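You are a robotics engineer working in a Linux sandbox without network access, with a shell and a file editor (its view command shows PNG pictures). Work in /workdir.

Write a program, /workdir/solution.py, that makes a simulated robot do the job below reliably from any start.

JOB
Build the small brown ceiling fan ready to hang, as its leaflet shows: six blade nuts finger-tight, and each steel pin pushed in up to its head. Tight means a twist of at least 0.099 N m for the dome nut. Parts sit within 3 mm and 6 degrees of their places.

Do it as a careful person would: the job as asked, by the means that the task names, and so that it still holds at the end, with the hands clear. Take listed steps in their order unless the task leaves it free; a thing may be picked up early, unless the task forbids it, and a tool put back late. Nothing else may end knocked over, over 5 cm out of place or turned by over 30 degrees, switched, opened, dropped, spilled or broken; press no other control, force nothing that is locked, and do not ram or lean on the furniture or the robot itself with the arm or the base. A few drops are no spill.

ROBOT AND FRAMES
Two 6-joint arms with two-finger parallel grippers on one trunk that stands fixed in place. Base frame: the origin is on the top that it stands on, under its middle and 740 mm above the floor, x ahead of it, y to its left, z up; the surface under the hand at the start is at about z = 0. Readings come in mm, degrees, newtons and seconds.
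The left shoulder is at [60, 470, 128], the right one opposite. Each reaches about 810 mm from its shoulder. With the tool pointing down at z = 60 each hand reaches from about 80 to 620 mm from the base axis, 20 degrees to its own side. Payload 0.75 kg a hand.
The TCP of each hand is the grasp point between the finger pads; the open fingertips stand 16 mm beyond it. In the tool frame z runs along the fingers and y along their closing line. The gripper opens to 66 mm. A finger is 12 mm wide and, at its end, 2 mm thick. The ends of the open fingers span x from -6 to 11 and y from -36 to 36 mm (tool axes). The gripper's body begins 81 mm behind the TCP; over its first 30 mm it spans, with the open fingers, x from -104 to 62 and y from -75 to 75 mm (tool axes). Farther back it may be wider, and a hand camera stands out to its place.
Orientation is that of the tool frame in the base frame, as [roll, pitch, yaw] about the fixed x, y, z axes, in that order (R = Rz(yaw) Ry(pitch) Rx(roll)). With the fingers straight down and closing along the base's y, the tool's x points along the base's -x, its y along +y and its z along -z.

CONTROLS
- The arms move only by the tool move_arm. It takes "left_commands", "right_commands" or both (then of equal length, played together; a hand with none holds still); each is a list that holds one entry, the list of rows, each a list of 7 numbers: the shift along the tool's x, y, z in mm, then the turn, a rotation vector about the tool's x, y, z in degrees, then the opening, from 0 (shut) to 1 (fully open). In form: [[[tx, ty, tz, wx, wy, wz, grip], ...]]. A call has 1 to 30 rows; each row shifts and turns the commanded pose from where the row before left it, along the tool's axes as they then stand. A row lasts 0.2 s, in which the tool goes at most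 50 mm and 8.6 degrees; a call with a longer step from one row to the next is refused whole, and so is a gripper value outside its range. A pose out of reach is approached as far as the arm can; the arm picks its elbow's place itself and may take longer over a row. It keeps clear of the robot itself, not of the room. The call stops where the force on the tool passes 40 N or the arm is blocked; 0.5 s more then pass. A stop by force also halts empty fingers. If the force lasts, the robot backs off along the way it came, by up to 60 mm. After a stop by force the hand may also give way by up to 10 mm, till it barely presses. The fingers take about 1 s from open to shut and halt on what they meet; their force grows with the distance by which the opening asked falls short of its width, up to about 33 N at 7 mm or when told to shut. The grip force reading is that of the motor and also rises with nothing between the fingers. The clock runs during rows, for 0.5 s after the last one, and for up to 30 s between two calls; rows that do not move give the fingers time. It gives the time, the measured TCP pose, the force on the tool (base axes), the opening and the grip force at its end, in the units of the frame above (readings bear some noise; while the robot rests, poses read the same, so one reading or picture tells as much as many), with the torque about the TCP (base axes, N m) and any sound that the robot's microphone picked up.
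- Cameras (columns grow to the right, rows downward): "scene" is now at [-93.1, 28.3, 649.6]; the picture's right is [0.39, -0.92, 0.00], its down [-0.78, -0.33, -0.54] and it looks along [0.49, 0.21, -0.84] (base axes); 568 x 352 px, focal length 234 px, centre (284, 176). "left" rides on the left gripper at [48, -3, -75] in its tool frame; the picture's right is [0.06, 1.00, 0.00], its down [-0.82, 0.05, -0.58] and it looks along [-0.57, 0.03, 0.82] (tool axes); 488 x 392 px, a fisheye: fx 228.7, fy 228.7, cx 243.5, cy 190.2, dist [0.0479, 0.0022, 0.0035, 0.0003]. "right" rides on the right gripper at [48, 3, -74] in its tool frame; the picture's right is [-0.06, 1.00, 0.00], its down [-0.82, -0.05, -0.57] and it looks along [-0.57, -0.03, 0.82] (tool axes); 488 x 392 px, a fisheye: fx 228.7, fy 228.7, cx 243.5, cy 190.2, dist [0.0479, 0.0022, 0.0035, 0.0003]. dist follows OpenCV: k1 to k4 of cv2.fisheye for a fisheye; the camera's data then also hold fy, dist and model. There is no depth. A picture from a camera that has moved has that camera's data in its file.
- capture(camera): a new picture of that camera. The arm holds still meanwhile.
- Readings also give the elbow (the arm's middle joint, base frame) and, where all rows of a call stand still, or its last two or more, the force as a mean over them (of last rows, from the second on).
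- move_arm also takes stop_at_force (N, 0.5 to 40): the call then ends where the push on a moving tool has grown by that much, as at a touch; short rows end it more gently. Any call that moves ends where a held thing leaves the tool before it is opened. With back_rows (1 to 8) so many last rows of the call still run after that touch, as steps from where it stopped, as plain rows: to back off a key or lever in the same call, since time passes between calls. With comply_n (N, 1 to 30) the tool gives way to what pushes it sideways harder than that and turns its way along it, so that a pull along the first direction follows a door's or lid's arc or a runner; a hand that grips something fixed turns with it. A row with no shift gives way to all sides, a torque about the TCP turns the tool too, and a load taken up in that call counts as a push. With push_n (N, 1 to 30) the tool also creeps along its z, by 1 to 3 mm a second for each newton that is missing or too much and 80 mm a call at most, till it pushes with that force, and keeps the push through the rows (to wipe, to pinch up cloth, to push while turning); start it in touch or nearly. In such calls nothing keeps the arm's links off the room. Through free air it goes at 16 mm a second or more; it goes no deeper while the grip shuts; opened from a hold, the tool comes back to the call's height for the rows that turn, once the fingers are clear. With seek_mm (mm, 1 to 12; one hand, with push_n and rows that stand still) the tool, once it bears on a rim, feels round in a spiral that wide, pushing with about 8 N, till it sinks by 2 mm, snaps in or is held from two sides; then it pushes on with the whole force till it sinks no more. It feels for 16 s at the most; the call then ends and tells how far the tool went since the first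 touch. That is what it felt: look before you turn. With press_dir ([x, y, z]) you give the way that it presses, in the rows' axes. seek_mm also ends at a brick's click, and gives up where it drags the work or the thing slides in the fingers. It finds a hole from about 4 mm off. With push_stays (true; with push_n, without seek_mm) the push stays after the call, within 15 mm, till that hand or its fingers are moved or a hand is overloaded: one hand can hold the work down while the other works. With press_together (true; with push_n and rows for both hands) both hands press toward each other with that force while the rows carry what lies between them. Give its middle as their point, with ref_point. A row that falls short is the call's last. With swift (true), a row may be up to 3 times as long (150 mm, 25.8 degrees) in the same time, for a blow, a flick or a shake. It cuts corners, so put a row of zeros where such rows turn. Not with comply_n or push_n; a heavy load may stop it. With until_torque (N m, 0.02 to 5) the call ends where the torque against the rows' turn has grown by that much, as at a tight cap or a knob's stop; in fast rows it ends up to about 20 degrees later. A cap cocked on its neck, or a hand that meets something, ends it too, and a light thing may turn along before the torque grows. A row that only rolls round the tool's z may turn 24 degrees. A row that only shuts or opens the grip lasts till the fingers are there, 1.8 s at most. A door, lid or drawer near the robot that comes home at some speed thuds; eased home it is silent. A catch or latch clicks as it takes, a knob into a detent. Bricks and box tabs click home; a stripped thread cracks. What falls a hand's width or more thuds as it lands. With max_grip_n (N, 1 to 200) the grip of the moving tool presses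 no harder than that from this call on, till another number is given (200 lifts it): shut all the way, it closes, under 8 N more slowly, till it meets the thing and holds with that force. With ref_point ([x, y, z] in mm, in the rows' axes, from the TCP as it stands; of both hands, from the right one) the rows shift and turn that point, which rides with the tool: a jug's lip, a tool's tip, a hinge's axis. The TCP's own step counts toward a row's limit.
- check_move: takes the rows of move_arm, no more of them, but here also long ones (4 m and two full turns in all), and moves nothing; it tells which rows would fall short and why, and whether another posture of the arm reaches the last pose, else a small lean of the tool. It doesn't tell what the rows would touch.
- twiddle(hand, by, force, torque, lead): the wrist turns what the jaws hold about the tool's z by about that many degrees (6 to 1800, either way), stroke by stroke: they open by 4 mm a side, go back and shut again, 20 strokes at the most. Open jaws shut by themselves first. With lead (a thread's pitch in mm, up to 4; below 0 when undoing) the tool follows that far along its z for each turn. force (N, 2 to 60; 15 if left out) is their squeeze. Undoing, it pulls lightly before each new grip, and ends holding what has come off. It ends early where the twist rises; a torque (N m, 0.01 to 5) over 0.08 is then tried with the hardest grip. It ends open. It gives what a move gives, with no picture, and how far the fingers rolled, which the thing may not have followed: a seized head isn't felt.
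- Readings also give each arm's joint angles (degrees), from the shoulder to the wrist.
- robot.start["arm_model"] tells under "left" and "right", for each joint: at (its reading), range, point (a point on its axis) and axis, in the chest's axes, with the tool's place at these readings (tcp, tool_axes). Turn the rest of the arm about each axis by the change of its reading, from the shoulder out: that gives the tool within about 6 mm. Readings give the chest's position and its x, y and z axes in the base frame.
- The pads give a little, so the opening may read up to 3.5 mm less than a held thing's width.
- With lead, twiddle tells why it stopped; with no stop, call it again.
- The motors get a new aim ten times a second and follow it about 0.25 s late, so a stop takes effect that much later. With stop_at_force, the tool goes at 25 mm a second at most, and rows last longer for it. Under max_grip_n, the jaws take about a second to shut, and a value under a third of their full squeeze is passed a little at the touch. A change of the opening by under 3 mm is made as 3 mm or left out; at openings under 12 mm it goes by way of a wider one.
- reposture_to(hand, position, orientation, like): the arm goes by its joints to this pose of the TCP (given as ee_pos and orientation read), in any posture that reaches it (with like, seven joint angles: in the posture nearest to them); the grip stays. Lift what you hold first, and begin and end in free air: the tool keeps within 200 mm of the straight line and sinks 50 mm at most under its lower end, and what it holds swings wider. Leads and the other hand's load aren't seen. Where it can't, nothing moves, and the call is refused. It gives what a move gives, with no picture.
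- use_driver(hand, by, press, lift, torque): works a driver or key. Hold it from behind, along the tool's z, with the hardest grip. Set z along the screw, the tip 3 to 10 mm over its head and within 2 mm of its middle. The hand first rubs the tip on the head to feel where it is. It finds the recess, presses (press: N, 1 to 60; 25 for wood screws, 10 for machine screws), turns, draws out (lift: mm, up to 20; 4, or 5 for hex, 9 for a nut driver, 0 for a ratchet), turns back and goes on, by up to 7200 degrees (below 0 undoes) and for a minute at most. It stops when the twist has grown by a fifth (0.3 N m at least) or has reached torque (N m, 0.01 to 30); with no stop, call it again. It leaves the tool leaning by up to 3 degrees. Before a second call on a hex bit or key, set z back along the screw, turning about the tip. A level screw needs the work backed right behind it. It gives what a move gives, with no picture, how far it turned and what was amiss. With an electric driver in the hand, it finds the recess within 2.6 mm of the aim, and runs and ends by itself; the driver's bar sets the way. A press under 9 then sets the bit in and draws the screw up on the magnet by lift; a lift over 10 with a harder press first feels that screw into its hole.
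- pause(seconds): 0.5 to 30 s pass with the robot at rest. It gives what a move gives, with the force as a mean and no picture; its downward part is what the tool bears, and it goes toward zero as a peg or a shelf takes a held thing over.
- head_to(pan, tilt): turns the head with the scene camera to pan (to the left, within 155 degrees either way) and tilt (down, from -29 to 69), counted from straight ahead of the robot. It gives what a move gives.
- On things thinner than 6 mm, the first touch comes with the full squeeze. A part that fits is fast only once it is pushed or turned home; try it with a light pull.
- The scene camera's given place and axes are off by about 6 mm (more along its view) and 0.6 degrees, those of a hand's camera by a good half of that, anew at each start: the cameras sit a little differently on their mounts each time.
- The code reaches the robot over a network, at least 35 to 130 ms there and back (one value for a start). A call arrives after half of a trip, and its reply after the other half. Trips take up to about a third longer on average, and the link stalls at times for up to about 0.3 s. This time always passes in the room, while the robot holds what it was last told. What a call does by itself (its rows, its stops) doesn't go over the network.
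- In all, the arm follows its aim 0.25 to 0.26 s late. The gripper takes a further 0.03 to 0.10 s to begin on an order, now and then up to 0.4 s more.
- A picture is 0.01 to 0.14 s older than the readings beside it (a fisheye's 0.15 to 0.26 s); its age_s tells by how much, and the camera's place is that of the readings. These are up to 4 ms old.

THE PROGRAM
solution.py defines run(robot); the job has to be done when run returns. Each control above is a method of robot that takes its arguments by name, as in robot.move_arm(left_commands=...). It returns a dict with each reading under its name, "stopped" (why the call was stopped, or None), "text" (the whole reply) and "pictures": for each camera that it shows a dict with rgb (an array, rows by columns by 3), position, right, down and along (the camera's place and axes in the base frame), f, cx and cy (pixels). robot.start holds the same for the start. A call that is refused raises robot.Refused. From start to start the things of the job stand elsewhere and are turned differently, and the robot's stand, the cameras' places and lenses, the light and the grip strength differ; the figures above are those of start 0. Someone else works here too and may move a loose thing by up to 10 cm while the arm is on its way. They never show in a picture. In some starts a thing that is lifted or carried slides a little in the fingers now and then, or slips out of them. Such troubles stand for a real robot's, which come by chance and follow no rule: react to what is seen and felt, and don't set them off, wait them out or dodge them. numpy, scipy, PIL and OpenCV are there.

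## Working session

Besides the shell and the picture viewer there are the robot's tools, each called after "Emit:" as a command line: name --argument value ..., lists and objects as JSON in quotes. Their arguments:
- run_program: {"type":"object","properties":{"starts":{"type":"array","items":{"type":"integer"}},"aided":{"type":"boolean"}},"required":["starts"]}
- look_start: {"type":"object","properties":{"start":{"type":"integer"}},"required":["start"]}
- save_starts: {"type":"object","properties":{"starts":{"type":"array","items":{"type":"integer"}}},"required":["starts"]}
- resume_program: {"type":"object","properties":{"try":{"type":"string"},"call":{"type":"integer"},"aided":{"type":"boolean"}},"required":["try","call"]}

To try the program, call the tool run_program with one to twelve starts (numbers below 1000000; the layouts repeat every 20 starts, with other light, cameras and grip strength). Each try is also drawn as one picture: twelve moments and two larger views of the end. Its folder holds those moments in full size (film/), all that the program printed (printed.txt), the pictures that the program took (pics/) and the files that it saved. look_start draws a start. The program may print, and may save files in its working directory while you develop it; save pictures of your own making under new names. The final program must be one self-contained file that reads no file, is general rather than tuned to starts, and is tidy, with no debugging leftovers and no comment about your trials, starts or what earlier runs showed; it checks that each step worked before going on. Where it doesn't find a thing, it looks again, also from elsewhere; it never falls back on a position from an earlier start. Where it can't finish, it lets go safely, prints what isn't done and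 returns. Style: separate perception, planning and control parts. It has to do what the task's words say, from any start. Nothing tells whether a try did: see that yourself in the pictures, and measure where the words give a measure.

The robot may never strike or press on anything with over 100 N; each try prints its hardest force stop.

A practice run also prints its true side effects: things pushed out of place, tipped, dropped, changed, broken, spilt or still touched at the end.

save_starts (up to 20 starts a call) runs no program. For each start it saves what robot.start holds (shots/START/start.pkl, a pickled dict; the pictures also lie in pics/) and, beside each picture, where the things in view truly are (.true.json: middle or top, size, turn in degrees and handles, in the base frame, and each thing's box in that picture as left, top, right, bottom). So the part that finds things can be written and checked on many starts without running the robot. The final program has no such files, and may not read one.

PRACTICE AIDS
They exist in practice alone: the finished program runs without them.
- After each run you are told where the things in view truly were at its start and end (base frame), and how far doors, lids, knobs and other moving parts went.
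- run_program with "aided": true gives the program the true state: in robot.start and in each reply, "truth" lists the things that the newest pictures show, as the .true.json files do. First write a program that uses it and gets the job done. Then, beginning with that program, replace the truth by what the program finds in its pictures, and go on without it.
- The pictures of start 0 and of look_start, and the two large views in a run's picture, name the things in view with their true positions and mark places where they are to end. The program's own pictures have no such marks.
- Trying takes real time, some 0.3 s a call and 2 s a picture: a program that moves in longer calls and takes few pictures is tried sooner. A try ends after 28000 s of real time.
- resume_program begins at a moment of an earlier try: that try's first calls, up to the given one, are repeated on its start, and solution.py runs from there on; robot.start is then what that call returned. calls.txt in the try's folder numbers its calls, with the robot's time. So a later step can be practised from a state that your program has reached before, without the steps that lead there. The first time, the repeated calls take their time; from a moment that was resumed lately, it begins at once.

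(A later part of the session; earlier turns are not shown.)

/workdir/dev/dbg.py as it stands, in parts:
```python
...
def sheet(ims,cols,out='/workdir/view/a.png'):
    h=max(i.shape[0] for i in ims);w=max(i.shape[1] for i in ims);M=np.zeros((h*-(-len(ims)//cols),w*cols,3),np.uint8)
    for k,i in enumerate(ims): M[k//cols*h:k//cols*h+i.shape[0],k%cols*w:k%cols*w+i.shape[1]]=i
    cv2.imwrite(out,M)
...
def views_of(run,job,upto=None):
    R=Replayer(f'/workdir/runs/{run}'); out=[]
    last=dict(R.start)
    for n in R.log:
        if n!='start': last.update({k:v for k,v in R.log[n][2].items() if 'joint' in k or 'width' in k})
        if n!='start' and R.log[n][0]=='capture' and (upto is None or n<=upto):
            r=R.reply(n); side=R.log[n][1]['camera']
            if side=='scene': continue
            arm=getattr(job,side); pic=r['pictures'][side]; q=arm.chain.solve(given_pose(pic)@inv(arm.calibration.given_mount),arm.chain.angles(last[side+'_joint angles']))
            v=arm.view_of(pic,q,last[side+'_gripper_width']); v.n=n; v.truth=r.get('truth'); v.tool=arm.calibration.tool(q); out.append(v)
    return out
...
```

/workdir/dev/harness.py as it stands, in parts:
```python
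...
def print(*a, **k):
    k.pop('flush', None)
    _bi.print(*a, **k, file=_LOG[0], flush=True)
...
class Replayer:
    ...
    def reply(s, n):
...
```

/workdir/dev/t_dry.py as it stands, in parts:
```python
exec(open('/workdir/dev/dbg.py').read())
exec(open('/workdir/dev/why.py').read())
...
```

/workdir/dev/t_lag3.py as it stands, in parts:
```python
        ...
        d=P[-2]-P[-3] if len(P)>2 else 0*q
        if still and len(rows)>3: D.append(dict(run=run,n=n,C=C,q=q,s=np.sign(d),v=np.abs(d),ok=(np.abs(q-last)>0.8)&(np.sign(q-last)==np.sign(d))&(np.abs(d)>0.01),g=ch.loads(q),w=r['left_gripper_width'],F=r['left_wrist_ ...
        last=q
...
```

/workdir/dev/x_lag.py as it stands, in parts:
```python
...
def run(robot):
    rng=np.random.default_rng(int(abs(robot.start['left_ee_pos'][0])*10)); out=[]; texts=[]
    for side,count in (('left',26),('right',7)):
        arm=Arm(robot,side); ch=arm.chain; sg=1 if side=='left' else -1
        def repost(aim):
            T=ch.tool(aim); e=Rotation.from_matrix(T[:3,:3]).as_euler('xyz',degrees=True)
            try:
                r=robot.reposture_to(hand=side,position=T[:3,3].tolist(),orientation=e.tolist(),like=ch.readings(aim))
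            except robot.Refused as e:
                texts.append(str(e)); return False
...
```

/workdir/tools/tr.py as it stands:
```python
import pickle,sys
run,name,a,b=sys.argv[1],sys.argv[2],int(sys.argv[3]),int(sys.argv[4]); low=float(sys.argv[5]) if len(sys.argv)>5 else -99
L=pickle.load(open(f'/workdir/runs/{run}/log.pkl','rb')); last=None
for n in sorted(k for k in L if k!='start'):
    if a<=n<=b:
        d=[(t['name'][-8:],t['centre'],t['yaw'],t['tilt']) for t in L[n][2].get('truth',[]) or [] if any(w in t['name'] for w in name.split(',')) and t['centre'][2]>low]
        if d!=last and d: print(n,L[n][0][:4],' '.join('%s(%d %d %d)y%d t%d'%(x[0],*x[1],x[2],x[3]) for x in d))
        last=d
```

```bash
cd /workdir/runs; grep -A8 "turn_in \[ 0.23 -0.35" 030_start31/log.txt | cut -c1-140; grep -B8 -A8 -E "turn_in \[ (1.32|0.7 ) -0.4" 030_start35/log.txt | cut -c1-140;  cd 030_start33; grep -E "^==|^trouble|^> (search|park|take|put|confirm)|^detect nut" log.txt | cut -c1-200 | head -40; python /workdir/tools/tr.py 030_start33 nut 0 380 | cut -c1-250 | tail -30
```

```text
< turn_in [ 0.23 -0.35  4.46]
> sight_nut nut#2  @185
   #187 see_fan s0.86 n348 c0.67  moved(tool axes) [-0.34  0.01  0.16 -0.07 -0.16 -0.51]
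   #187 sight_nut s0.84 n118 c0.76  moved(tool axes) [ -0.5   -0.37   0.08  -1.34  -0.16 -32.94]
< sight_nut  7.05
> run_down nut#2  7.05  @187
   settle 3 calls -> 0.73
< run_down False
> sight_nut nut#2  @196
> turn_in nut#1  @330
   #332 see_held s0.68 n61 c0.71  moved(tool axes) [-0.76  0.03 -1.76  0.07 -0.23 -0.1 ]
   #332 see_held+far s0.89 n65 c0.69  moved(tool axes) [-2.29  0.23 -0.38  1.5  30.96 -0.13]
   #332 see_fan s0.72 n269 c0.32  moved(tool axes) [ 0.11 -0.04  0.03 -0.1  -0.14  0.75]
   #332 see_fan+far s0.72 n270 c0.32  moved(tool axes) [ 0.12  0.02  0.03 -0.1  -0.14  0.79]
   #334 see_held s0.60 n60 c0.46  moved(tool axes) [ 2.65 -0.15 -1.6   0.37 -1.03  0.24]
   #334 see_held+far s0.64 n59 c0.45  moved(tool axes) [-0.98  0.75  4.3  -0.27 -8.47  0.02]
   #334 see_fan s0.84 n183 c0.41  moved(tool axes) [-0.13  0.34 -0.05 -0.08  0.1  -0.07]
< turn_in [ 1.32 -0.48  4.77]
> advance left  [0. 0. 1.] 34.00  @337
< advance 33.32
   @338  tool [262.54 171.25 133.03] width 12.7 gripF 8.4 F [0.4, -0.6, -2.2] Tq [-0.07, -0.14, -0.02] bias [ 0.03 -0.17  0.33  0.   -0.19 -
> align left motor(332,148,68)  [ 0.  0. 34.]  @338
   #340 see_held s0.78 n62 c0.56  moved(tool axes) [-0.55 -0.5  -0.7   0.33 -1.75 -0.11]
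   #340 see_held+far s0.77 n62 c0.51  moved(tool axes) [ 0.74 -0.77 -2.75 -0.06 -3.74  0.53]
   #340 see_fan s0.81 n349 c0.25  moved(tool axes) [-0.26  0.06  0.15 -0.2   0.02 -0.45]
> put left lean0/h29  @340
--
   #527 see_held s0.54 n59 c0.74  moved(tool axes) [-0.14  0.03 -0.9  -0.01 -0.24  0.09]
   #527 see_held+far s0.56 n58 c0.74  moved(tool axes) [ 1.55  0.14 -4.19 -0.15 -3.12  0.51]
   #527 see_fan s0.68 n286 c0.69  moved(tool axes) [ 0.4  -0.07 -0.24 -0.13 -0.04  0.04]
   #527 see_fan+far s0.68 n286 c0.69  moved(tool axes) [ 0.42 -0.06 -0.25 -0.13 -0.05  0.05]
   #529 see_held s0.54 n56 c0.72  moved(tool axes) [ 0.22 -0.07 -0.53  0.09  0.01 -0.06]
   #529 see_held+far s0.81 n56 c0.71  moved(tool axes) [-1.24 -0.21  2.87  0.04 18.66 -0.08]
   #529 see_fan s0.79 n261 c0.08  moved(tool axes) [-0.04  0.14  0.2   0.02  0.07  0.74]
   #529 see_fan+far s0.79 n261 c0.09  moved(tool axes) [-0.04  0.13  0.2   0.02  0.06  0.75]
< turn_in [ 0.7  -0.43  4.51]
> sight_nut nut#2  @530
   #532 see_fan s0.83 n341 c0.70  moved(tool axes) [ 0.16 -0.09 -0.13 -0.01 -0.22 -0.76]
   #532 sight_nut s0.77 n118 c0.72  moved(tool axes) [  0.98   0.91  -0.65  -0.43   0.32 -32.01]
< sight_nut  7.75
> run_down nut#2  7.75  @532
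   settle 2 calls -> 0.61
< run_down False
> sight_nut nut#2  @540
detect nut (421,92)m1.77 (464,104)m1.63 (383,242)m1.62 (478,306)m1.61 (417,192)m1.58 (508,350)m1.56
== surveyed  call 42  t 68  cpu 21  wall {'reposture_to': 1, 'move_arm': 62, 'capture': 41}
> take left blade(367,-8,8) lean0/h1  @42
== done blade#0  call 67  t 127  cpu 27  wall {'reposture_to': 1, 'move_arm': 102, 'capture': 50}
> take left nut(508,350,7) lean0/h-144  @67
== done nut#1  call 133  t 262  cpu 29  wall {'reposture_to': 1, 'move_arm': 241, 'capture': 62}
> take left nut(478,306,7) lean0/h102  @133
== done nut#2  call 205  t 391  cpu 30  wall {'reposture_to': 2, 'move_arm': 397, 'capture': 74}
== done nut#1  call 223  t 413  cpu 31  wall {'reposture_to': 3, 'move_arm': 419, 'capture': 75}
> park nut(421,92,7)  @225
> take right nut(421,92,7) lean49/h97  @239
trouble: the right arm was stopped: stopped in row 10 (right hand): the held thing left the tool; the commanded pose is now the measured one
> search nut [421.46  91.67  48.89]  @252
detect nut (454,121)m1.79
> confirm nut    @258
detect nut (454,121)m1.72
> park blade(392,-110,8)  @268
> take right blade(392,-110,8) lean0/h0  @269
trouble: the right arm was stopped: stopped in row 8 (right hand): the held thing left the tool; the commanded pose is now the measured one
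> search blade [ 393.64 -109.99   47.6 ]  @279
> confirm blade    @288
> park blade(391,-110,8)  @295
> take right blade(391,-110,8) lean0/h0  @296
> put right lean0/h0  @305
> take left blade(250,-80,9) lean0/h0  @315
== done blade#3  call 338  t 634  cpu 51  wall {'reposture_to': 6, 'move_arm': 612, 'capture': 114}
> park nut(383,242,7)  @338
> take left nut(383,242,7) lean34/h63  @338
trouble: the left arm was stopped: stopped in row 10 (left hand): the held thing left the tool; the commanded pose is now the measured one
> search nut [384.89 240.51  51.46]  @354
detect nut (387,226)m1.73
> confirm nut    @361
detect nut (389,227)m1.71
> park nut(389,227,6)  @367
trouble: no way to move the nut aside
> park nut(389,227,6)  @369
trouble: no way to move the nut aside
> park nut(389,227,6)  @371
trouble: no way to move the nut aside
> park nut(389,227,6)  @373
202 move dome nut(266 175 86)y112 t0 dome nut(265 131 86)y-131 t0 dome nut(456 98 8)y-112 t0 dome nut(413 86 8)y-76 t0
218 move dome nut(266 175 86)y111 t0 dome nut(265 131 86)y-131 t0 dome nut(456 98 8)y-112 t0 dome nut(413 86 8)y-76 t0
219 move dome nut(266 175 86)y109 t0 dome nut(265 131 86)y-131 t0 dome nut(456 98 8)y-112 t0 dome nut(413 86 8)y-76 t0
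220 move dome nut(266 175 86)y108 t0 dome nut(265 131 86)y-131 t0 dome nut(456 98 8)y-112 t0 dome nut(413 86 8)y-76 t0
225 capt dome nut(266 175 86)y108 t0 dome nut(377 236 8)y-96 t0 dome nut(265 131 86)y-131 t0 dome nut(456 98 8)y-112 t0
231 capt dome nut(266 175 86)y108 t0 dome nut(377 236 8)y-96 t0 dome nut(265 131 86)y-131 t0
239 capt dome nut(266 175 86)y108 t0 dome nut(377 236 8)y-96 t0 dome nut(265 131 86)y-131 t0 dome nut(456 98 8)y-112 t0
242 capt dome nut(266 175 86)y108 t0 dome nut(377 236 8)y-96 t0 dome nut(265 131 86)y-131 t0 dome nut(456 98 8)y-112 t0 dome nut(411 186 8)y-121 t0 dome nut(413 86 8)y-76 t0
248 move dome nut(266 175 86)y108 t0 dome nut(377 236 8)y-96 t0 dome nut(265 131 86)y-131 t0 dome nut(456 98 8)y-112 t0 dome nut(411 186 8)y-121 t0 dome nut(414 86 8)y-75 t0
249 move dome nut(266 175 86)y108 t0 dome nut(377 236 8)y-96 t0 dome nut(265 131 86)y-131 t0 dome nut(458 98 8)y-115 t0 dome nut(411 186 8)y-121 t0 dome nut(446 115 7)y-135 t90
256 capt dome nut(266 175 86)y108 t0 dome nut(265 131 86)y-131 t0 dome nut(458 98 8)y-115 t0 dome nut(411 186 8)y-121 t0 dome nut(446 115 7)y-135 t90
258 capt dome nut(266 175 86)y108 t0 dome nut(377 236 8)y-96 t0 dome nut(265 131 86)y-131 t0 dome nut(458 98 8)y-115 t0 dome nut(411 186 8)y-121 t0 dome nut(446 115 7)y-135 t90
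261 capt dome nut(458 98 8)y-115 t0 dome nut(411 186 8)y-121 t0 dome nut(446 115 7)y-135 t90
264 capt dome nut(265 131 86)y-131 t0 dome nut(458 98 8)y-115 t0 dome nut(411 186 8)y-121 t0 dome nut(446 115 7)y-135 t90
268 capt dome nut(458 98 8)y-115 t0 dome nut(411 186 8)y-121 t0 dome nut(446 115 7)y-135 t90
271 capt dome nut(458 98 8)y-115 t0 dome nut(446 115 7)y-135 t90
284 capt dome nut(265 131 86)y-131 t0 dome nut(458 98 8)y-115 t0
288 capt dome nut(458 98 8)y-115 t0
291 capt dome nut(265 131 86)y-131 t0 dome nut(458 98 8)y-115 t0
293 capt dome nut(458 98 8)y-115 t0
295 capt dome nut(458 98 8)y-115 t0 dome nut(446 115 7)y-135 t90
307 capt dome nut(265 131 86)y-131 t0 dome nut(458 98 8)y-115 t0 dome nut(446 115 7)y-135 t90
317 capt dome nut(266 175 86)y108 t0 dome nut(265 131 86)y-131 t0
327 capt dome nut(265 131 86)y-131 t0 dome nut(458 98 8)y-115 t0 dome nut(446 115 7)y-135 t90
341 capt dome nut(266 175 86)y108 t0 dome nut(377 236 8)y-96 t0 dome nut(265 131 86)y-131 t0 dome nut(458 98 8)y-115 t0 dome nut(411 186 8)y-121 t0 dome nut(446 115 7)y-135 t90
350 move dome nut(266 175 86)y108 t0 dome nut(378 236 8)y-81 t0 dome nut(265 131 86)y-131 t0 dome nut(458 98 8)y-115 t0 dome nut(411 186 8)y-121 t0 dome nut(446 115 7)y-135 t90
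351 move dome nut(266 175 86)y108 t0 dome nut(381 221 7)y159 t90 dome nut(265 131 86)y-131 t0 dome nut(458 98 8)y-115 t0 dome nut(411 186 8)y-121 t0 dome nut(446 115 7)y-135 t90
358 capt dome nut(266 175 86)y108 t0 dome nut(265 131 86)y-131 t0 dome nut(458 98 8)y-115 t0 dome nut(446 115 7)y-135 t90
361 capt dome nut(266 175 86)y108 t0 dome nut(381 221 7)y159 t90 dome nut(265 131 86)y-131 t0 dome nut(458 98 8)y-115 t0
363 capt dome nut(266 175 86)y108 t0 dome nut(381 221 7)y159 t90 dome nut(265 131 86)y-131 t0 dome nut(458 98 8)y-115 t0 dome nut(411 186 8)y-121 t0 dome nut(446 115 7)y-135 t90
```

```bash
cd /workdir; cat dev/why.py; cat dev/t_fall.py; cat src/b_parts.py | sed -n 1,150p
```

```text
def culprit(planner,room,tool,width,without,load=None):
    q=planner.posture(tool)
    if q is None: return 'unreach'
    out=[]
    items=[('fix',[p]) for p in room.fixtures]+[('board',[p]) for p in room.boards]+[('holder',[p]) for p in room.holders]+[(t.kind.name,lumps_of([t])) for t in room.others(*without)]
    for n,l in items:
        g=planner.gap(q,Obstacles(l),width,load,table=False)
        if g<0: out.append('%s %.1f'%(n,g))
    return ','.join(out) or 'ok'
def why(planner,room,t,place,grasps=None):
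    for g in grasps or GRASPS[t.kind]:
        pts,m=hand_skin(g.opening); load=apply(inv(g.T),t.kind.skin); res=[]
        for a in np.arange(0,360,place.period or 45):
            T=place.T@turn(z=a); tool=T@g.T
            if tool[2,2]>0 or place.way is None and abs(angle_between(tool[:3,1],EZ)-90)>8: continue
            way=APPROACH*EZ if place.way is None else place.way
            low=(apply(tool,pts)[:,2]-m).min()
            res.append('h%.0f: '%heading(tool[:3,2])+('table %.1f'%low if low<-1.5 else '|'.join([culprit(planner,room,tool,g.opening,[t]),culprit(planner,room,tool@shift(z=-APPROACH),g.opening,[t]),culprit(planner,room,moved(tool,0.1*way),g.width,[t],load if place.way is None else None),culprit(planner,room,moved(tool,way),g.width,[t],load)])))
        print(t.kind.name,g.point,'lean %.0f'%angle_between(g.T[:3,2],-EZ),res)
def topview(room,extra=(),pts=(),out='/workdir/view/a.png',s=1.2):
    im=np.full((int(640*s),int(1000*s),3),255,np.uint8)
    def px(p): p=np.array(p,float); return np.rint(np.stack([(560-p[...,1])*s,(620-p[...,0])*s],-1)).astype(np.int32)
    for L,col in ((room.fixtures+room.boards+room.holders,(150,150,150)),(extra,(255,180,180)),(lumps_of(room.things),(30,60,150))):
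        for l,T in L: cv2.polylines(im,[cv2.convexHull(px(apply(T,l.corners)))],True,col,1)
    for p,col in pts: cv2.circle(im,tuple(map(int,px(p))),4,col,-1)
    cv2.imwrite(out,im)
__name__='x'
exec(open('/workdir/dev/t_dry.py').read())
import io
# usage: t_fall.py run kindindex... : dry planning for fallen parts
run=sys.argv[1]; rng=np.random.default_rng(int(os.environ.get('SEED',0))); which=list(map(int,sys.argv[2:]))
n=min(int(p.split('_')[-1][:-4]) for p in glob.glob(f'runs/{run}/ck_*.pkl'))
class Fall(Dry):
    def take(s,arm,thing,stance):
        if s.cur in which and s.armed and arm is s.left and thing.kind is JOINTS[s.cur].kind:
            s.armed=False; out=s.out; s.out=[]; _P(open('/tmp/fall_%s.pkl'%run,'wb')).dump(s); s.out=out; trials(s.cur,s.room.things.index(thing))
        Dry.take(s,arm,thing,stance)
    def mount(s,joint):
        s.cur=JOINTS.index(joint); s.armed=True
        if joint not in s.seated: Dry.mount(s,joint)
        if s.cur>=max(which): sys.exit()
def trials(ji,ti):
    joint=JOINTS[ji]; kind=joint.kind
    for rest,_,_ in FALLS[kind]:
        for yaw in np.arange(0,360,72 if tilt_of(rest)>30 else 360)+rng.uniform(0,72):
            job=_load('/tmp/fall_%s.pkl'%run,None); job.__class__=Dry; t=job.room.things[ti]
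            job.room.things=[o for o in job.room.things if o is t or o.fitted or o.kind is not kind]
            m=t.middle.copy()
            for _ in range(300):
                T=turn(z=yaw)@rest; T=moved(T,(m+rng.normal(size=3)*(20+_/3)-apply(T,kind.middle))*(1,1,0)); t.T=T
                if job.room.obstacles([t]).gap_to(t)>2 and t.middle[0]<530 and t.middle[1]<520: break
            t0=time.process_time(); p=t.middle.copy(); g=job.room.obstacles([t]).gap_to(t)
            _P(open('/tmp/last%s.pkl'%run,'wb')).dump(job)
            try: job.mount(joint); res='OK'
            except Trouble as e: res='FAIL'; os.rename('/tmp/last%s.pkl'%run,'/tmp/fail_%s_%d_%d.pkl'%(run,ji,yaw))
            print(ji,kind.name,'tilt%d yaw%d at(%d,%d) gap%d'%(tilt_of(rest),yaw,*p[:2],g),res,'%.0fs'%(time.process_time()-t0),' '.join(o for o in job.out if not o.startswith(('see','pinch','->l'))).replace('\n','')[:150],flush=True)
job=ck(run,n); job.__class__=Fall; job.out=[]; job.cur=-1; job.armed=False; job.open_joints=[j for j,_ in BLADE_JOINTS]; job.build()


# ======================================================================================
# The parts of the kit and the shape of the hand
# ======================================================================================

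BROWN, STEEL, BRASS, BLACK, CREAM, SHADE = range(6)

DECK, STUD_TOP, STUD_RADIUS, STUD_SIDE = 72.0, 88.5, 68.48, 22.25
COLLAR, SPINDLE_TOP = 110.0, 138.0
PLATE, ROD_LENGTH, PIN_LENGTH = 6.4, 190.0, 38.0
ROD_HOLES, SHACKLE_HOLES = (15.0, 177.0), (15.0, 50.0)
SPINDLE_BORES, ROD_BORES = [(COLLAR + ROD_HOLES[0], 7.5)], list(zip(ROD_HOLES, (14, 10)))
FINGERTIP, FULL_OPENING = 16.0, 66.0


def drum(*levels, sides=16):
    """Corners of a convex turned lump, from (radius, height) pairs."""
    a = np.arange(sides) * 2 * np.pi / sides
    return np.vstack([np.c_[r * np.cos(a), r * np.sin(a), z + 0 * a] for r, z in levels])


def brick(xs, ys, zs):
    return np.array([(x, y, z) for x in xs for y in ys for z in zs], float)


def mirrored(points):
    return np.array([(x, side * y, z) for x, y, z in points for side in (-1, 1)], float)


def cross_hole(height, barrel, paint=SHADE):
    return sum((hole(3.2, paint, barrel).at(shift(z=height) @ turn(x=a)) for a in (90, -90)), Mesh())


class Kind:
    """A kind of part: its looks, the convex lumps that it fills, its symmetry about z and how clearly it shows."""

    def __init__(self, name, paint, mesh, lumps, core, period=0, clarity=1.0):
        self.name, self.paint, self.mesh, self.period, self.clarity = name, paint, mesh, period, clarity
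        self.lumps = [Lump(points) for points in lumps]
        self.core = np.array(core, float)
        self.skin = np.vstack([lump.skin for lump in self.lumps])
        self.middle = (self.skin.min(0) + self.skin.max(0)) / 2
        self.radius = np.linalg.norm(self.skin - self.middle, axis=1).max()


def stud_pairs():
    """Seats of the blades in the motor's frame."""
    return [turn(z=a) @ shift(STUD_RADIUS, 0, DECK) for a in (180, 300, 60)]


def make_motor():
    mesh = lathe([(0, 30), (66, 30), (70, 58), (88, 64), (88, DECK), (50, DECK), (50, 86), (30, 95), (12, 98),
                  (12, COLLAR), (0, COLLAR)], BROWN, 48).keep(lambda p: p[:, 2] > 62)
    mesh += lathe([(0, COLLAR), (7.5, COLLAR), (7.5, SPINDLE_TOP - 1.7), (5.8, SPINDLE_TOP), (0, SPINDLE_TOP)],
                  STEEL, 24) + cross_hole(COLLAR + ROD_HOLES[0], 7.5)
    lumps = [drum((74.5, 0), (74.5, 62), sides=32), drum((88.3, 62), (88.3, DECK), sides=32),
             drum((50, DECK), (50, 86), (30, 95), (12, 98)), drum((12, 98), (12, COLLAR)),
             drum((7.5, COLLAR), (7.5, SPINDLE_TOP))]
    height = STUD_TOP - DECK
    stud = lathe([(0, 0), (3.75, 0), (3.75, height - 1), (2.75, height), (0, height)], STEEL, 12)
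    for seat in stud_pairs():
        for y in (-STUD_SIDE, STUD_SIDE):
            mesh += stud.at(seat @ shift(y=y))
            lumps.append(apply(seat @ shift(y=y), drum((3.75, 0), (3.75, height), sides=8)))
    return Kind("motor", BROWN, mesh, lumps, drum((80, DECK), (55, 74), (25, 90), sides=9), 120)


def make_blade():
    plate = brick((-11.8, 14), (-33, 33), (0, PLATE))
    neck = mirrored([(12, 10.5, 0), (12, 10.5, 5), (25.5, 10.5, 16.5), (59, 10.5, 16.5), (104, 10.5, 6.6),
                     (104, 10.5, 0)])
    rim = [(60, 30), (70, 36), (209, 40), (225, 34), (232, 12)]
    vane = mirrored([(x, y, z) for x, y in rim for z in (0, 1)] + [(62, 10, 5.5), (228, 10, 5.5)])
    mesh = hull(plate, BROWN) + hull(neck, BROWN) + hull(vane, BROWN)
    for side in (-1, 1):
        mesh += hole(4.1, SHADE).at(shift(0, side * STUD_SIDE, PLATE))
        mesh += mark([(x, 6 * side + y, 5.5) for x, y in ((125, -1.35), (212, -1.35), (212, 1.35), (125, 1.35))],
                     EZ, BRASS)
    core = mirrored([(0, 12, 4), (0, 29, 4), (25, 4, 9), (45, 4, 9)] + [(x, 26, 2) for x in range(75, 226, 30)])
    return Kind("blade", BROWN, mesh, [plate, neck, vane], core, 360)


def make_nut():
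    dome = [(6.25 * np.cos(a), 8.75 + 6.25 * np.sin(a)) for a in np.linspace(0, np.pi / 2, 7)]
    mesh = lathe([(0, 0), (7.5, 0), (7.5, 8.7), (0, 8.7)], BRASS, 6) + lathe([(0, 8.7)] + dome, BRASS, 16)
    return Kind("nut", BRASS, mesh, [drum((7.5, 0), (7.5, 8.7), (3.5, 15), sides=8)],
                drum((3, 5), (2, 10), sides=3), 60)


def make_rod():
    mesh = lathe([(0, 0), (14, 0), (14, 36), (10, 36), (10, ROD_LENGTH - 1.5), (8.5, ROD_LENGTH), (0, ROD_LENGTH)],
                 BROWN) + cross_hole(ROD_HOLES[0], 14) + cross_hole(ROD_HOLES[1], 10, STEEL)
    return Kind("rod", BROWN, mesh, [drum((14, 0), (14, 36)), drum((10, 36), (10, ROD_LENGTH))],
                [(0, 0, z) for z in range(10, 190, 17)], 180)


def make_pin():
    """The pin's origin is under its head, and z runs to its point."""
    mesh = lathe([(0, -9.5), (5.4, -9.5), (6.25, -8.65), (6.25, 0), (3, 0), (3, 34.7), (0.8, PIN_LENGTH),
                  (0, PIN_LENGTH)], STEEL, 16)
    lumps = [drum((6.25, -9.5), (6.25, 0), sides=8), drum((3, 0), (3, PIN_LENGTH), sides=6)]
    return Kind("pin", STEEL, mesh, lumps, [(0, 0, z) for z in (-7, -5, -3, 5, 13, 21, 29)])


def make_bell():
    mesh = lathe([(42, 0), (45, 0), (33, 43), (17, 52), (17, 66), (11, 66), (11, 49), (31, 41), (42, 0)], BROWN)
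    return Kind("bell canopy", BROWN, mesh, [drum((45, 0), (33, 43), (17, 52)), drum((17, 52), (17, 66))],
                drum((36, 14), (29, 40), (15, 58), sides=6))


def make_ring():
    mesh = lathe([(11, 0), (18, 0), (18, 12), (11, 12), (11, 0)], CREAM).plain()
    face = mark(drum((18.05, 0), sides=32), EZ, CREAM) + mark(drum((11.03, 0), sides=32)[::-1], EZ, CREAM)
    mesh += face.at(shift(z=12)) + face.at(turn(x=180))
    return Kind("trim ring", CREAM, mesh, [drum((18, 0), (18, 12))], drum((14.5, 10), sides=8))


def make_cup():
    mesh = lathe([(11, 0), (17, 0), (17, 12), (44, 38.6), (44, 54), (41, 54), (41, 39), (14.6, 13.6), (11, 13.6),
                  (11, 0)], BROWN)
    return Kind("cup canopy", BROWN, mesh, [drum((17, 0), (17, 12)), drum((17, 12), (44, 38.6), (44, 54))],
                drum((38, 48), (24, 26), sides=8))


def make_shackle():
    mesh = lathe([(0, 0), (14, 0), (14, 29.5), (0, 29.5)], STEEL) + cross_hole(SHACKLE_HOLES[0], 14)
    for side in (-1, 1):
        mesh += box((-12, 12), (10.5 * side, 14 * side), (29, 61), STEEL)
        slope = hull(mirrored([(side * x, 14, z) for x, z in ((0, 29), (14, 29), (14, 42), (0, 31))]), STEEL)
        mesh += slope.keep(lambda p: abs(p[:, 0]) > 1)
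        for y in (-14, 10.5):
            mesh += hole(3.2, SHADE).at(shift(0, side * y, SHACKLE_HOLES[1]) @ turn(x=90 * side))
    lumps = [drum((14, 0), (14, 29)), brick((-14, 14), (-14, 14), (29, 42)), brick((-12, 12), (-14, 14), (42, 61))]
    return Kind("shackle", STEEL, mesh, lumps, drum((7, 34), (9, 46), (11, 58), sides=4), 180, 0.7)


def make_reel():
    half = [(4.3, 9.5), (13, 9.5), (15, 8.2), (15, 6), (11, 2.2)]
    profile = [(r, -z) for r, z in half] + half[::-1] + [(4.3, -9.5)]
    return Kind("reel", BLACK, lathe(profile, BLACK, 24), [drum((15, -9.5), (15, 9.5))],
                drum((8, -4), (8, 4), sides=4))


MOTOR, BLADE, NUT, ROD, PIN = make_motor(), make_blade(), make_nut(), make_rod(), make_pin()
BELL, RING, CUP, SHACKLE, REEL = make_bell(), make_ring(), make_cup(), make_shackle(), make_reel()

KIT = {BLADE: 3, ROD: 1, BELL: 1, CUP: 1, RING: 1, REEL: 1, PIN: 3, NUT: 6, SHACKLE: 1}

# The ways in which each part may rest: its pose over the table, the turn that repeats it, and the lumps of its holder
```

```bash
cd /workdir; cat src/e_scene.py; for s in 36 37; do echo "-- $s"; grep -E "^==|^trouble|^> (search|park|take|put|confirm)|DROPPED|^detect" runs/030_start$s/log.txt | awk '/surveyed/{f=1} f' | cut -c1-110 | uniq | head -90; done
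```

```text
# ======================================================================================
# Perception: finding the parts on the table
# ======================================================================================

TABLE_AREA = (90.0, 620.0, -420.0, 540.0)
LEAST_MERIT = {PIN: 1.25, NUT: 1.15, SHACKLE: 0.7}


class Thing:
    """A part and where it is. It is loose until it is fitted to the fan, and firm once it has no play there.

    It is confirmed while its place is fresh from several close views.
    """

    def __init__(self, kind, T, confirmed=False):
        self.kind, self.T, self.confirmed, self.fitted, self.firm = kind, T, confirmed, False, False
        self.play = np.zeros((6, 6))

    @property
    def middle(self):
        return apply(self.T, self.kind.middle)


def on_table(T, place, yaw, height=0.6, tilt=0.4):
    """A guess for a resting part, with the doubt about its place and its heading."""
    return T, spread([place, place, height, tilt, tilt, yaw], pose(T[:3, 3]), T)


def level(T):
    """The nearest pose that stands upright on the table."""
    return shift(T[0, 3], T[1, 3]) @ turn(z=heading(T[:3, 0]))


def blockers_of(things):
    return np.vstack([np.zeros((0, 3, 3))] + [apply(t.T, t.kind.mesh.triangles) for t in things])


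def lumps_of(things):
    return [(lump, t.T) for t in things for lump in t.kind.lumps]


def around(point, reach):
    return (max(point[0] - reach, TABLE_AREA[0]), min(point[0] + reach, TABLE_AREA[1]),
            max(point[1] - reach, TABLE_AREA[2]), min(point[1] + reach, TABLE_AREA[3]))


class TableMap:
    """Several views laid flat on levels over the table, without the lumps that are known already."""

    def __init__(self, views, lumps, area, step, border):
        self.views, self.step, self.border = views, step, int(border / step) + 2
        self.xs, self.ys = (np.arange(low - self.border * step, high + self.border * step, step)
                            for low, high in (area[:2], area[2:]))
        self.layers, self.masks = {}, [view.free.copy() for view in views]
        for view, mask in zip(views, self.masks):
            for lump, T in lumps:
                points = apply(T, lump.skin)
                ahead = points[unit(points - view.eye) @ view.T[:3, 2] > 0.2]
                if len(ahead) > 2:
                    blank(mask, view.project(ahead), 3)

    def layer(self, paint, z):
        """How much each place on that level looks like the paint, and how well it is seen."""
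        if (paint, z) not in self.layers:
            points = np.dstack(np.broadcast_arrays(self.xs[:, None], self.ys, z))
            total = seen = 0
            for view, mask in zip(self.views, self.masks):
                k = view.pixels(view.project(points))
                weight = mask.ravel()[k] * 400.0 / np.linalg.norm(points - view.eye, axis=2)
                total, seen = total + weight * view.paint(paint).ravel()[k], seen + weight
            self.layers[paint, z] = np.float32([total, seen]) / np.float32(seen + 0.1)
        return self.layers[paint, z]

    def mean(self, paint, points):
        total, b = 0, self.border
        for x, y, z in points:
            i, j = round(x / self.step), round(y / self.step)
            layer = self.layer(paint, 2 * self.step * round(z / self.step / 2))
            total = total + layer[:, b + i:len(self.xs) - b + i, b + j:len(self.ys) - b + j]
        return total[0] / np.maximum(total[1], 0.6 * len(points))

    def peaks(self, kind, rest, period, count):
        """The poses at which a part's paint fills its inside and stops at its border."""
        skin = apply(rest, kind.skin)
        directions = drum((1, 0), sides=12)
        halo = skin[(skin @ directions.T).argmax(0)] + max(6.0, 2 * self.step) * directions
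        halo[:, 2] = apply(rest, kind.core)[:, 2].mean()
        oblong = np.ptp(skin[:, :2], axis=0).max() > 1.7 * np.ptp(skin[:, :2], axis=0).min()
        yaws = np.arange(0, period, 6 if kind.radius > 60 else 15) if oblong else [0]
        scores = []
        for yaw in yaws:
            sides = np.array([self.mean(kind.paint, side) for side in apply(turn(z=yaw), halo).reshape(4, 3, 3)])
            inside = self.mean(kind.paint, apply(turn(z=yaw) @ rest, kind.core))
            scores.append(inside - 0.5 * sides.mean(0) - 0.5 * sides.max(0))
        scores = np.array(scores)
        best = blurred(scores.max(0), 0.7)
        size = 2 * int(0.4 * np.ptp(skin[:, :2], axis=0).min() / self.step) + 3
        tops = np.argwhere((best >= cv2.dilate(best, np.ones((size, size)))) & (best > 0.05))
        tops = sorted(tops, key=lambda ij: -best[tuple(ij)])[:count]
        return [(best[i, j], shift(self.xs[i + self.border], self.ys[j + self.border])
                 @ turn(z=yaws[scores[:, i, j].argmax()]) @ rest, oblong) for i, j in tops]


def best_views(views, kind, T, blockers, count):
    """The views that show most of a part, from near enough to tell it from other things."""
    views = [view for view in views if distance(view.T, T) < (330 + 6.5 * kind.radius) * kind.clarity]
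    sizes = [len(o) * o.spacing for o in (Outline(view, kind.mesh, T, blockers, 80) for view in views)]
    return [views[k] for k in np.argsort(sizes)[::-1][:count] if sizes[k] > 12]


def turned(T, yaw, about=None):
    """T turned about an upright line through a point, or through its origin."""
    about = T[:3, 3] if about is None else about
    return pose(about) @ turn(z=yaw) @ pose(-about) @ T


def headings(kind, T, period, oblong, place):
    """Guesses that cover the headings which a part found at about T may have."""
    if not period:
        return [on_table(T, place, 0.1)]
    yaws = np.arange(0, period, 180 if oblong else 15)
    return [on_table(turned(T, yaw, apply(T, kind.middle)), place, 6) for yaw in yaws]


def overlaps(kind, T, things):
    core = apply(T, kind.core)
    return any(((apply(inv(t.T), core) @ lump.planes[:, :3].T + lump.planes[:, 3]).max(1) < 1).mean() > 0.3
               for t in things for lump in t.kind.lumps)


def rated(result, kind, fill):
    """Give a fit its merit. A part that shows poorly has to show at some length."""
    result.merit = result.support + (result.contrast + fill) / 2 - (1 - kind.clarity) * ramp(result.count, 400, 100)
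    return result


def detect(kind, views, known, count, area=TABLE_AREA, fixtures=(), fallen=False):
    """Up to count parts of a kind that rest within an area; each comes with its fit and its holder.

    A part that has fallen may lie on its side, or askew on another thing.
    """
    step = 4.0 if kind.radius > 40 else 2.0
    table = TableMap(views, lumps_of(known) + list(fixtures), area, step, np.abs(kind.skin).max() + 25)
    blockers, found, candidates = blockers_of(known), [], int((2 * count + 3) / kind.clarity ** 2) + 10 * fallen
    for rest, period, holder in RESTS[kind] + FALLS.get(kind, []) * fallen:
        for fill, T, oblong in table.peaks(kind, rest, period, candidates):
            chosen = best_views(views, kind, T, blockers, 3)
            if chosen:
                result = fit(kind.mesh, headings(kind, T, period, oblong, step + 1.5), chosen, blockers)
                base = level(result.T @ inv(rest))
                result.T, result.holder = base @ rest, [(lump, base) for lump in holder]
                found.append((rated(result, kind, fill), fill, chosen))
    for result, fill, chosen in sorted(found, key=lambda f: -f[0].merit)[:3 * fallen]:
        askew = fit(kind.mesh, [on_table(moved(result.T, 2 * EZ), 4, 6, 4, 8)], chosen, blockers, keep=3)
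        if askew.score > result.score + 0.1 and apply(askew.T, kind.skin)[:, 2].min() > -2:
            askew.holder = []
            found.append((rated(askew, kind, fill - 0.1), fill, chosen))
    taken, results, least = list(known), [], LEAST_MERIT.get(kind, 0.95) * (0.85 if fallen else 1)
    for result, _, _ in sorted(found, key=lambda f: -f[0].merit):
        if len(results) < count and result.merit > least and not overlaps(kind, result.T, taken):
            taken.append(Thing(kind, result.T))
            results.append(result)
    return results


def drilled(T, holes, views, yaws):
    """T turned by that one of the yaws which lays its y along some cross holes: pairs of height and barrel radius."""
    disc = np.vstack([drum((1.2, 0), sides=4), drum((2.6, 0), sides=8)])

    def plainness(yaw):
        total = 0.0
        for (height, barrel), side, view in itertools.product(holes, (-1, 1), views):
            X = T @ turn(z=yaw)
            mouth = apply(X, np.c_[disc[:, 0], side * np.sqrt(barrel ** 2 - disc[:, 0] ** 2), height + disc[:, 1]])
            sight = view.eye - mouth.mean(0)
            if angle_between(sight, side * X[:3, 1]) < 68 and view.shows(mouth).all():
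                colours = lookup(view.colour(), view.project(mouth + np.outer((0, -7, 7), X[:3, 2])[:, None]))
                contrast = np.linalg.norm((colours[1:] - colours[0]) * (3, 1.5, 1), axis=2).min(0)
                total += np.minimum(contrast, 0.8).mean() / np.linalg.norm(sight)
        return total
    return T @ turn(z=max(yaws, key=plainness))


def find_backdrop(view):
    """Lumps for the leaflet and the other pale boards that stand behind the parts, leaning back."""
    xs, lumps = np.arange(330, 900, 4), []
    for y in np.arange(TABLE_AREA[2], 440, 30):
        points = brick(xs, y + np.arange(0, 31, 10), [0]).reshape(len(xs), -1, 3)
        pale = lookup(np.maximum(view.paint(STEEL), view.paint(CREAM)), view.project(points))
        onward = cv2.blur(pale, (1, 25), anchor=(0, 0))
        hits = ((pale > 0.6) & (onward > 0.7)).any(1)
        if hits.any():
            x = xs[hits.argmax()] - 3
            corners = [(x + dx, y + dy, z) for dx, z in ((0, 0), (200, 0), (115, 310), (200, 310)) for dy in (0, 30)]
            lumps.append((Lump(np.array(corners, float), 100), np.eye(4)))
    return lumps
-- 36
== surveyed  call 46  t 70  cpu 22  wall {'reposture_to': 1, 'move_arm': 62, 'capture': 42}
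> take left rod(374,490,104) lean11/h-86  @52
== done rod#9  call 82  t 137  cpu 23  wall {'reposture_to': 1, 'move_arm': 109, 'capture': 54}
> take left pin(428,410,14) lean36/h-90  @82
DROPPED pin
trouble: dropped on purpose
> search pin [427.73 412.08  61.46]  @96
detect pin (491,505)m1.49 (489,504)m1.38
> confirm pin    @103
detect pin (490,505)m1.60
> take left pin(468,410,14) lean36/h-89  @110
trouble: the left arm was stopped: stopped in row 8 (left hand): the held thing left the tool; the commanded p
> search pin [378.69 247.61 105.89]  @123
detect pin (390,279)m1.80 (390,279)m1.67
> confirm pin    @129
detect pin (390,279)m1.57
> take left pin(490,505,4) lean30/h-57  @138
== done pin#10  call 182  t 320  cpu 37  wall {'reposture_to': 2, 'move_arm': 255, 'capture': 85, 'pause': 1}
> take left bell canopy(162,288,32) lean59/h-164  @182
DROPPED bell canopy
trouble: dropped on purpose
> search bell canopy [161.76 288.67  78.35]  @199
detect bell canopy (143,291)m1.35
> confirm bell canopy    @207
detect bell canopy (143,291)m1.41
> take left bell canopy(143,291,33) lean59/h-165  @214
== done bell canopy#11  call 239  t 425  cpu 42  wall {'reposture_to': 2, 'move_arm': 357, 'capture': 105, 'pa
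> take left trim ring(288,302,6) lean50/h14  @239
DROPPED trim ring
trouble: dropped on purpose
> search trim ring [290.3  302.57  50.93]  @256
detect trim ring (290,303)m1.34
> confirm trim ring    @263
detect trim ring (290,303)m1.26
> take left trim ring(290,303,6) lean50/h15  @271
== done trim ring#12  call 300  t 533  cpu 47  wall {'reposture_to': 2, 'move_arm': 472, 'capture': 125, 'paus
> take left cup canopy(222,448,27) lean54/h90  @300
DROPPED cup canopy
trouble: dropped on purpose
> search cup canopy [222.71 428.63  86.2 ]  @316
detect cup canopy (207,446)m1.41
> confirm cup canopy    @320
detect cup canopy 
> search cup canopy  @376
detect cup canopy 
detect cup canopy (206,445)m1.21
> confirm cup canopy    @398
detect cup canopy 
trouble: no cup canopy is to be found
> search cup canopy  @420
detect cup canopy 
detect cup canopy (207,442)m1.36
> confirm cup canopy    @445
detect cup canopy 
detect cup canopy (300,-440)m0.85
> confirm cup canopy    @463
detect cup canopy 
trouble: no cup canopy is to be found
> search cup canopy  @473
detect cup canopy (306,-111)m0.84
> confirm cup canopy    @479
detect cup canopy 
detect cup canopy (207,443)m1.41
> confirm cup canopy    @502
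detect cup canopy (207,447)m1.24
> park cup canopy(207,447,28)  @510
trouble: no way to move the cup canopy aside
> park cup canopy(207,447,28)  @512
trouble: no way to move the cup canopy aside
-- 37
== surveyed  call 64  t 143  cpu 28  wall {'reposture_to': 1, 'move_arm': 108, 'capture': 54}
> take left rod(379,489,105) lean11/h-88  @71
DROPPED rod
trouble: dropped on purpose
> search rod [355.84 489.24 154.86]  @90
detect rod (129,221)m1.70 (257,498)m1.56
> confirm rod    @99
detect rod (219,383)m0.82
> confirm rod    @106
detect rod (257,499)m1.63
> park rod(257,499,12)  @113
> park cup canopy(233,474,26) 1.00  @113
> take left cup canopy(233,474,26) lean45/h104  @113
trouble: the cup canopy is not where it was
> search cup canopy [233.1  474.45  27.  ]  @117
detect cup canopy (207,389)m1.49
> confirm cup canopy    @122
detect cup canopy (208,389)m1.39
> park rod(257,499,12)  @129
> take left rod(257,499,12) lean1/h178  @129
> put left lean89/h-90  @143
> take left rod(321,417,94) lean12/h13  @160
== done rod#9  call 196  t 418  cpu 71  wall {'reposture_to': 1, 'move_arm': 323, 'capture': 98, 'pause': 1}
> take left pin(433,409,14) lean36/h-89  @196
DROPPED pin
trouble: dropped on purpose
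> search pin [432.53 410.18  62.33]  @213
detect pin (454,401)m1.67 (450,398)m1.10
> confirm pin    @219
detect pin (455,398)m1.52
> take left pin(455,398,14) lean36/h-72  @227
DROPPED pin
trouble: dropped on purpose
> search pin [451.41 395.97  57.64]  @242
detect pin (453,388)m1.65 (451,390)m1.14
> confirm pin    @247
detect pin (454,388)m1.55
> take left pin(454,388,12) lean27/h-79  @257
trouble: the pin is not where it was
> search pin [453.82 389.11  12.85]  @266
detect pin (457,384)m1.72
> confirm pin    @270
detect pin (458,385)m1.54
> take left pin(458,385,12) lean27/h-69  @281
trouble: the pin is not where it was
> search pin [457.99 384.97  11.88]  @292
detect pin (464,377)m1.46 (463,380)m1.30
> confirm pin    @297
detect pin (465,377)m1.58
> take left pin(474,409,14) lean36/h-88  @307
== done pin#10  call 355  t 716  cpu 95  wall {'reposture_to': 2, 'move_arm': 585, 'capture': 147, 'pause': 4}
> take left bell canopy(249,312,32) lean52/h59  @355
== done bell canopy#11  call 384  t 765  cpu 98  wall {'reposture_to': 2, 'move_arm': 630, 'capture': 155, 'pa
> take left trim ring(361,242,6) lean43/h-75  @384
== done trim ring#12  call 416  t 812  cpu 100  wall {'reposture_to': 2, 'move_arm': 667, 'capture': 163, 'pau
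> take left cup canopy(208,389,29) lean0/h-63  @416
DROPPED cup canopy
trouble: dropped on purpose
> search cup canopy [207.32 402.19 100.27]  @432
detect cup canopy (253,367)m1.41
> confirm cup canopy    @437
detect cup canopy (253,367)m1.45
> take left cup canopy(253,367,29) lean0/h-35  @444
== done cup canopy#13  call 471  t 908  cpu 106  wall {'reposture_to': 2, 'move_arm': 738, 'capture': 180, 'pa
> take left shackle(392,379,30) lean24/h23  @471
DROPPED shackle
trouble: dropped on purpose
> search shackle [376.48 375.6   89.33]  @487
detect shackle (415,358)m1.26 (430,369)m0.97
> confirm shackle    @491
detect shackle (416,359)m1.31
> park shackle(416,359,20)  @498
trouble: no way to move the shackle aside
> park shackle(416,359,20)  @500
trouble: no way to move the shackle aside
> park shackle(416,359,20)  @502
trouble: no way to move the shackle aside
> park shackle(416,359,20)  @504
trouble: no way to move the shackle aside
```

```bash
cd /workdir; sed -n 150,179p src/b_parts.py; python - <<'E'
import glob,re
tot=0
for f in sorted(glob.glob('runs/0[23]*/log.txt')):
    L=open(f).read().split('\n'); lifts=sum(l.startswith('> take') for l in L); ev=[]
    last=''
    for i,l in enumerate(L):
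        if l.startswith('> '): last=l
        if l.startswith('> take'): tk=l
        if l.startswith('   #') and 'held thing left' in l and not last.startswith(('> run_down','> tighten','> pinch')):
            ev.append('%s/%s'%(tk.split()[3].split('(')[0] if '(' in tk.split()[3] else tk.split()[3], last.split()[1]))
    if lifts: print(f.split('/')[1],lifts,ev)
E
```

```text
# The ways in which each part may rest: its pose over the table, the turn that repeats it, and the lumps of its holder
RESTS = {kind: [(np.eye(4), kind.period, [])] for kind in (MOTOR, BLADE, BELL, CUP, RING, SHACKLE, NUT)}
RESTS[ROD] = [(shift(z=10), 180, [Lump(brick((-23, 23), (-23, 23), (0, 10))), Lump(drum((7, 10), (7, 38)))])]
RESTS[PIN] = [(shift(z=14.3) @ turn(x=90), 360, [Lump(brick((-22, 22), (-40, 11), (0, 8)))])]
RESTS[REEL] = [(shift(z=23) @ turn(x=90), 180, [Lump(brick((-19, 19), (-16, 16), (0, 13)))])]

# The further ways in which a part may lie after a fall
FALLS = {kind: [(shift(z=z) @ turn(*angles), period, []) for z, angles, period in ways] for kind, ways in {
    ROD: [(0, (0, 0), 180), (14.9, (91.5, 0), 360)], PIN: [(6.22, (95.35, 0), 360)],
    REEL: [(9.5, (0, 0), 0), (15, (90, 0), 180)], SHACKLE: [(14, (90, 0), 360), (14, (0, 90), 360)],
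    NUT: [(6.5, (90, 0), 360)], RING: [(18, (90, 0), 180)], CUP: [(13.9, (55, 0), 360)]}.items()}


def bare_rests(kind):
    """The poses in which a part rests without a holder, the best for taking it up first."""
    return [T for T, _, holder in RESTS[kind] + FALLS.get(kind, []) if not holder]


# A finger's sections along the tool's z: z, x from and to, y from and to (beyond half the opening)
FINGER = np.array([(16, -1, 9.8, 0, 2), (0, -6.6, 12.5, 1.4, 9), (-38, -20, 20, 5, 27), (-53, -26, 29, 6.5, 35),
                   (-62, -24, 26, 2, 40), (-79, -20, 20, 0, 42)], float)
FINGER_EDGES = np.array([(9.6, -0.15, 15.8), (-0.8, -0.15, 16), (-26, 6.7, -54.9), (18.3, 6.1, -38.2),
                         (21, 28.9, -45.2)])
HAND_BODY = [brick((-18, 18), (-76, 76), (-103, -79)), brick((18, 62), (-23, 23), (-100, -78)),
             brick((-106, -18), (-23, 23), (-138, -98)), drum((38, -103), (38, -200), sides=10)]


def finger_corners(width, side):
    return np.array([(x, side * (y + width / 2), z) for z, x0, x1, y0, y1 in FINGER
                     for x, y in ((x0, y0), (x1, y0), (x1, y1), (x0, y1))]).reshape(-1, 4, 3)
026_start0 7 []
026_start1 2 []
026_start2 5 []
026_start3 9 []
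026_start8 10 ['nut/search']
026_start9 3 ['pin/advance']
029_start20 7 []
029_start21 9 []
029_start23 10 []
029_start25 9 ['shackle/take']
029_start26 2 []
029_start27 9 []
029_start28 9 []
029_start29 11 ['pin/take']
030_start30 16 []
030_start31 15 ['nut/put']
030_start32 3 []
030_start33 8 ['nut/take', 'blade/take', 'nut/take']
030_start34 20 []
030_start35 22 []
030_start36 9 ['pin/align']
030_start37 14 []
```

```bash
cd /workdir; sed -n '/take left pin(454,388,12)/,/take left pin(474/p' runs/030_start37/log.txt | sed 's/moved(tool axes)//' | cut -c1-170; python tools/tr.py 030_start37 pin 240 300 | cut -c1-200; python - <<'E'
import cv2,glob,pickle,numpy as np
exec(open('/workdir/dev/dbg.py').read())
R=Replayer('/workdir/runs/030_start37'); ims=[]
for n in (251,253,255,257,259,260,283,284,493,495,497):
    if n in R.log and R.log[n][0]=='capture': ims.append(cv2.putText(R.reply(n)['pictures']['left']['rgb'][::-1,::-1,::-1].copy(),str(n),(5,20),0,.6,(0,255,0)))
print([n for n in R.log if n!='start' and R.log[n][0]=='capture' and (245<n<290 or 485<n<500)])
E
```

```text
> take left pin(454,388,12) lean27/h-79  @257
   #259 see_loose s0.70 n106 c0.50   [ 0.91 -0.97 -0.53 -0.12 -0.1  -0.28]
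   settle 0 calls -> 0.42
trouble: the pin is not where it was
> withdraw left  @264
> search pin [453.82 389.11  12.85]  @266
detect pin (457,384)m1.72
> confirm pin    @270
detect pin (458,385)m1.54
> mount pin#10  @281
> take left pin(458,385,12) lean27/h-69  @281
   #284 see_loose s0.69 n105 c0.49   [-0.32 -0.64  0.07 -0.13  0.38 -0.18]
   settle 1 calls -> 0.68
   #289 move_arm: stopped in row 1 (left hand): the force on the tool passed its limit at 49 N (the readings are from after the stop); the commanded pose is now the measu
trouble: the pin is not where it was
> withdraw left  @290
> search pin [457.99 384.97  11.88]  @292
detect pin (464,377)m1.46 (463,380)m1.30
> confirm pin    @297
detect pin (465,377)m1.58
> mount pin#10  @307
> take left pin(474,409,14) lean36/h-88  @307
240 move teel pin(460 390 12)y18 t81 teel pin(480 410 15)y-2 t90 teel pin(520 410 15)y-177 t90
263 move teel pin(466 389 14)y22 t90 teel pin(480 410 15)y-2 t90 teel pin(520 410 15)y-177 t90
264 move teel pin(464 386 12)y33 t80 teel pin(480 410 15)y-2 t90 teel pin(520 410 15)y-177 t90
289 move teel pin(471 378 10)y57 t71 teel pin(480 410 15)y-2 t90 teel pin(520 410 15)y-177 t90
[247, 251, 253, 257, 259, 268, 270, 274, 277, 281, 284, 489, 491, 494, 496, 498]
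```

```bash
cd /workdir; export OPENBLAS_NUM_THREADS=1; cat > /tmp/a.py <<'E'
exec(open('/workdir/dev/dbg.py').read())
ims=[]
for run,ns in (('030_start37',(251,259,277,284,494,496)),('030_start36',(318,320,504,506,508,510)),('030_start33',(363,365,367))):
    R=Replayer('/workdir/runs/'+run)
    for n in ns:
        if n in R.log and R.log[n][0]=='capture':
            im=R.reply(n)['pictures']['left']['rgb'][::-1,::-1,::-1].copy(); cv2.putText(im,run[-2:]+' '+str(n),(5,20),0,.6,(0,255,0)); ims.append(im)
sheet(ims,4)
R=Replayer('/workdir/runs/030_start37')
for n in (261,262,263,264,287,288,289): r=R.log[n][2]; print(n,r.get('left_ee_pos'),r.get('left_gripper_width'),r.get('left_wrist_force'))
E
python /tmp/a.py
```

```text
261 [454.1, 414.9, 30.8] 22.5 [0.1, 0.3, 3.9]
262 [454.4, 414.9, 30.6] 23.1 [-1.5, 2.9, 11.1]
263 [456.0, 418.7, 32.1] 0.0 [-2.8, 2.6, 10.6]
264 [457.1, 417.4, 30.8] 22.5 [2.0, 2.4, 6.6]
287 [450.7, 409.6, 32.5] 22.5 [0.8, 0.4, -1.3]
288 [451.3, 409.9, 32.3] 24.0 [-11.7, 4.7, 17.0]
289 [443.8, 406.5, 31.2] 8.4 [-0.9, 0.4, 0.1]
```

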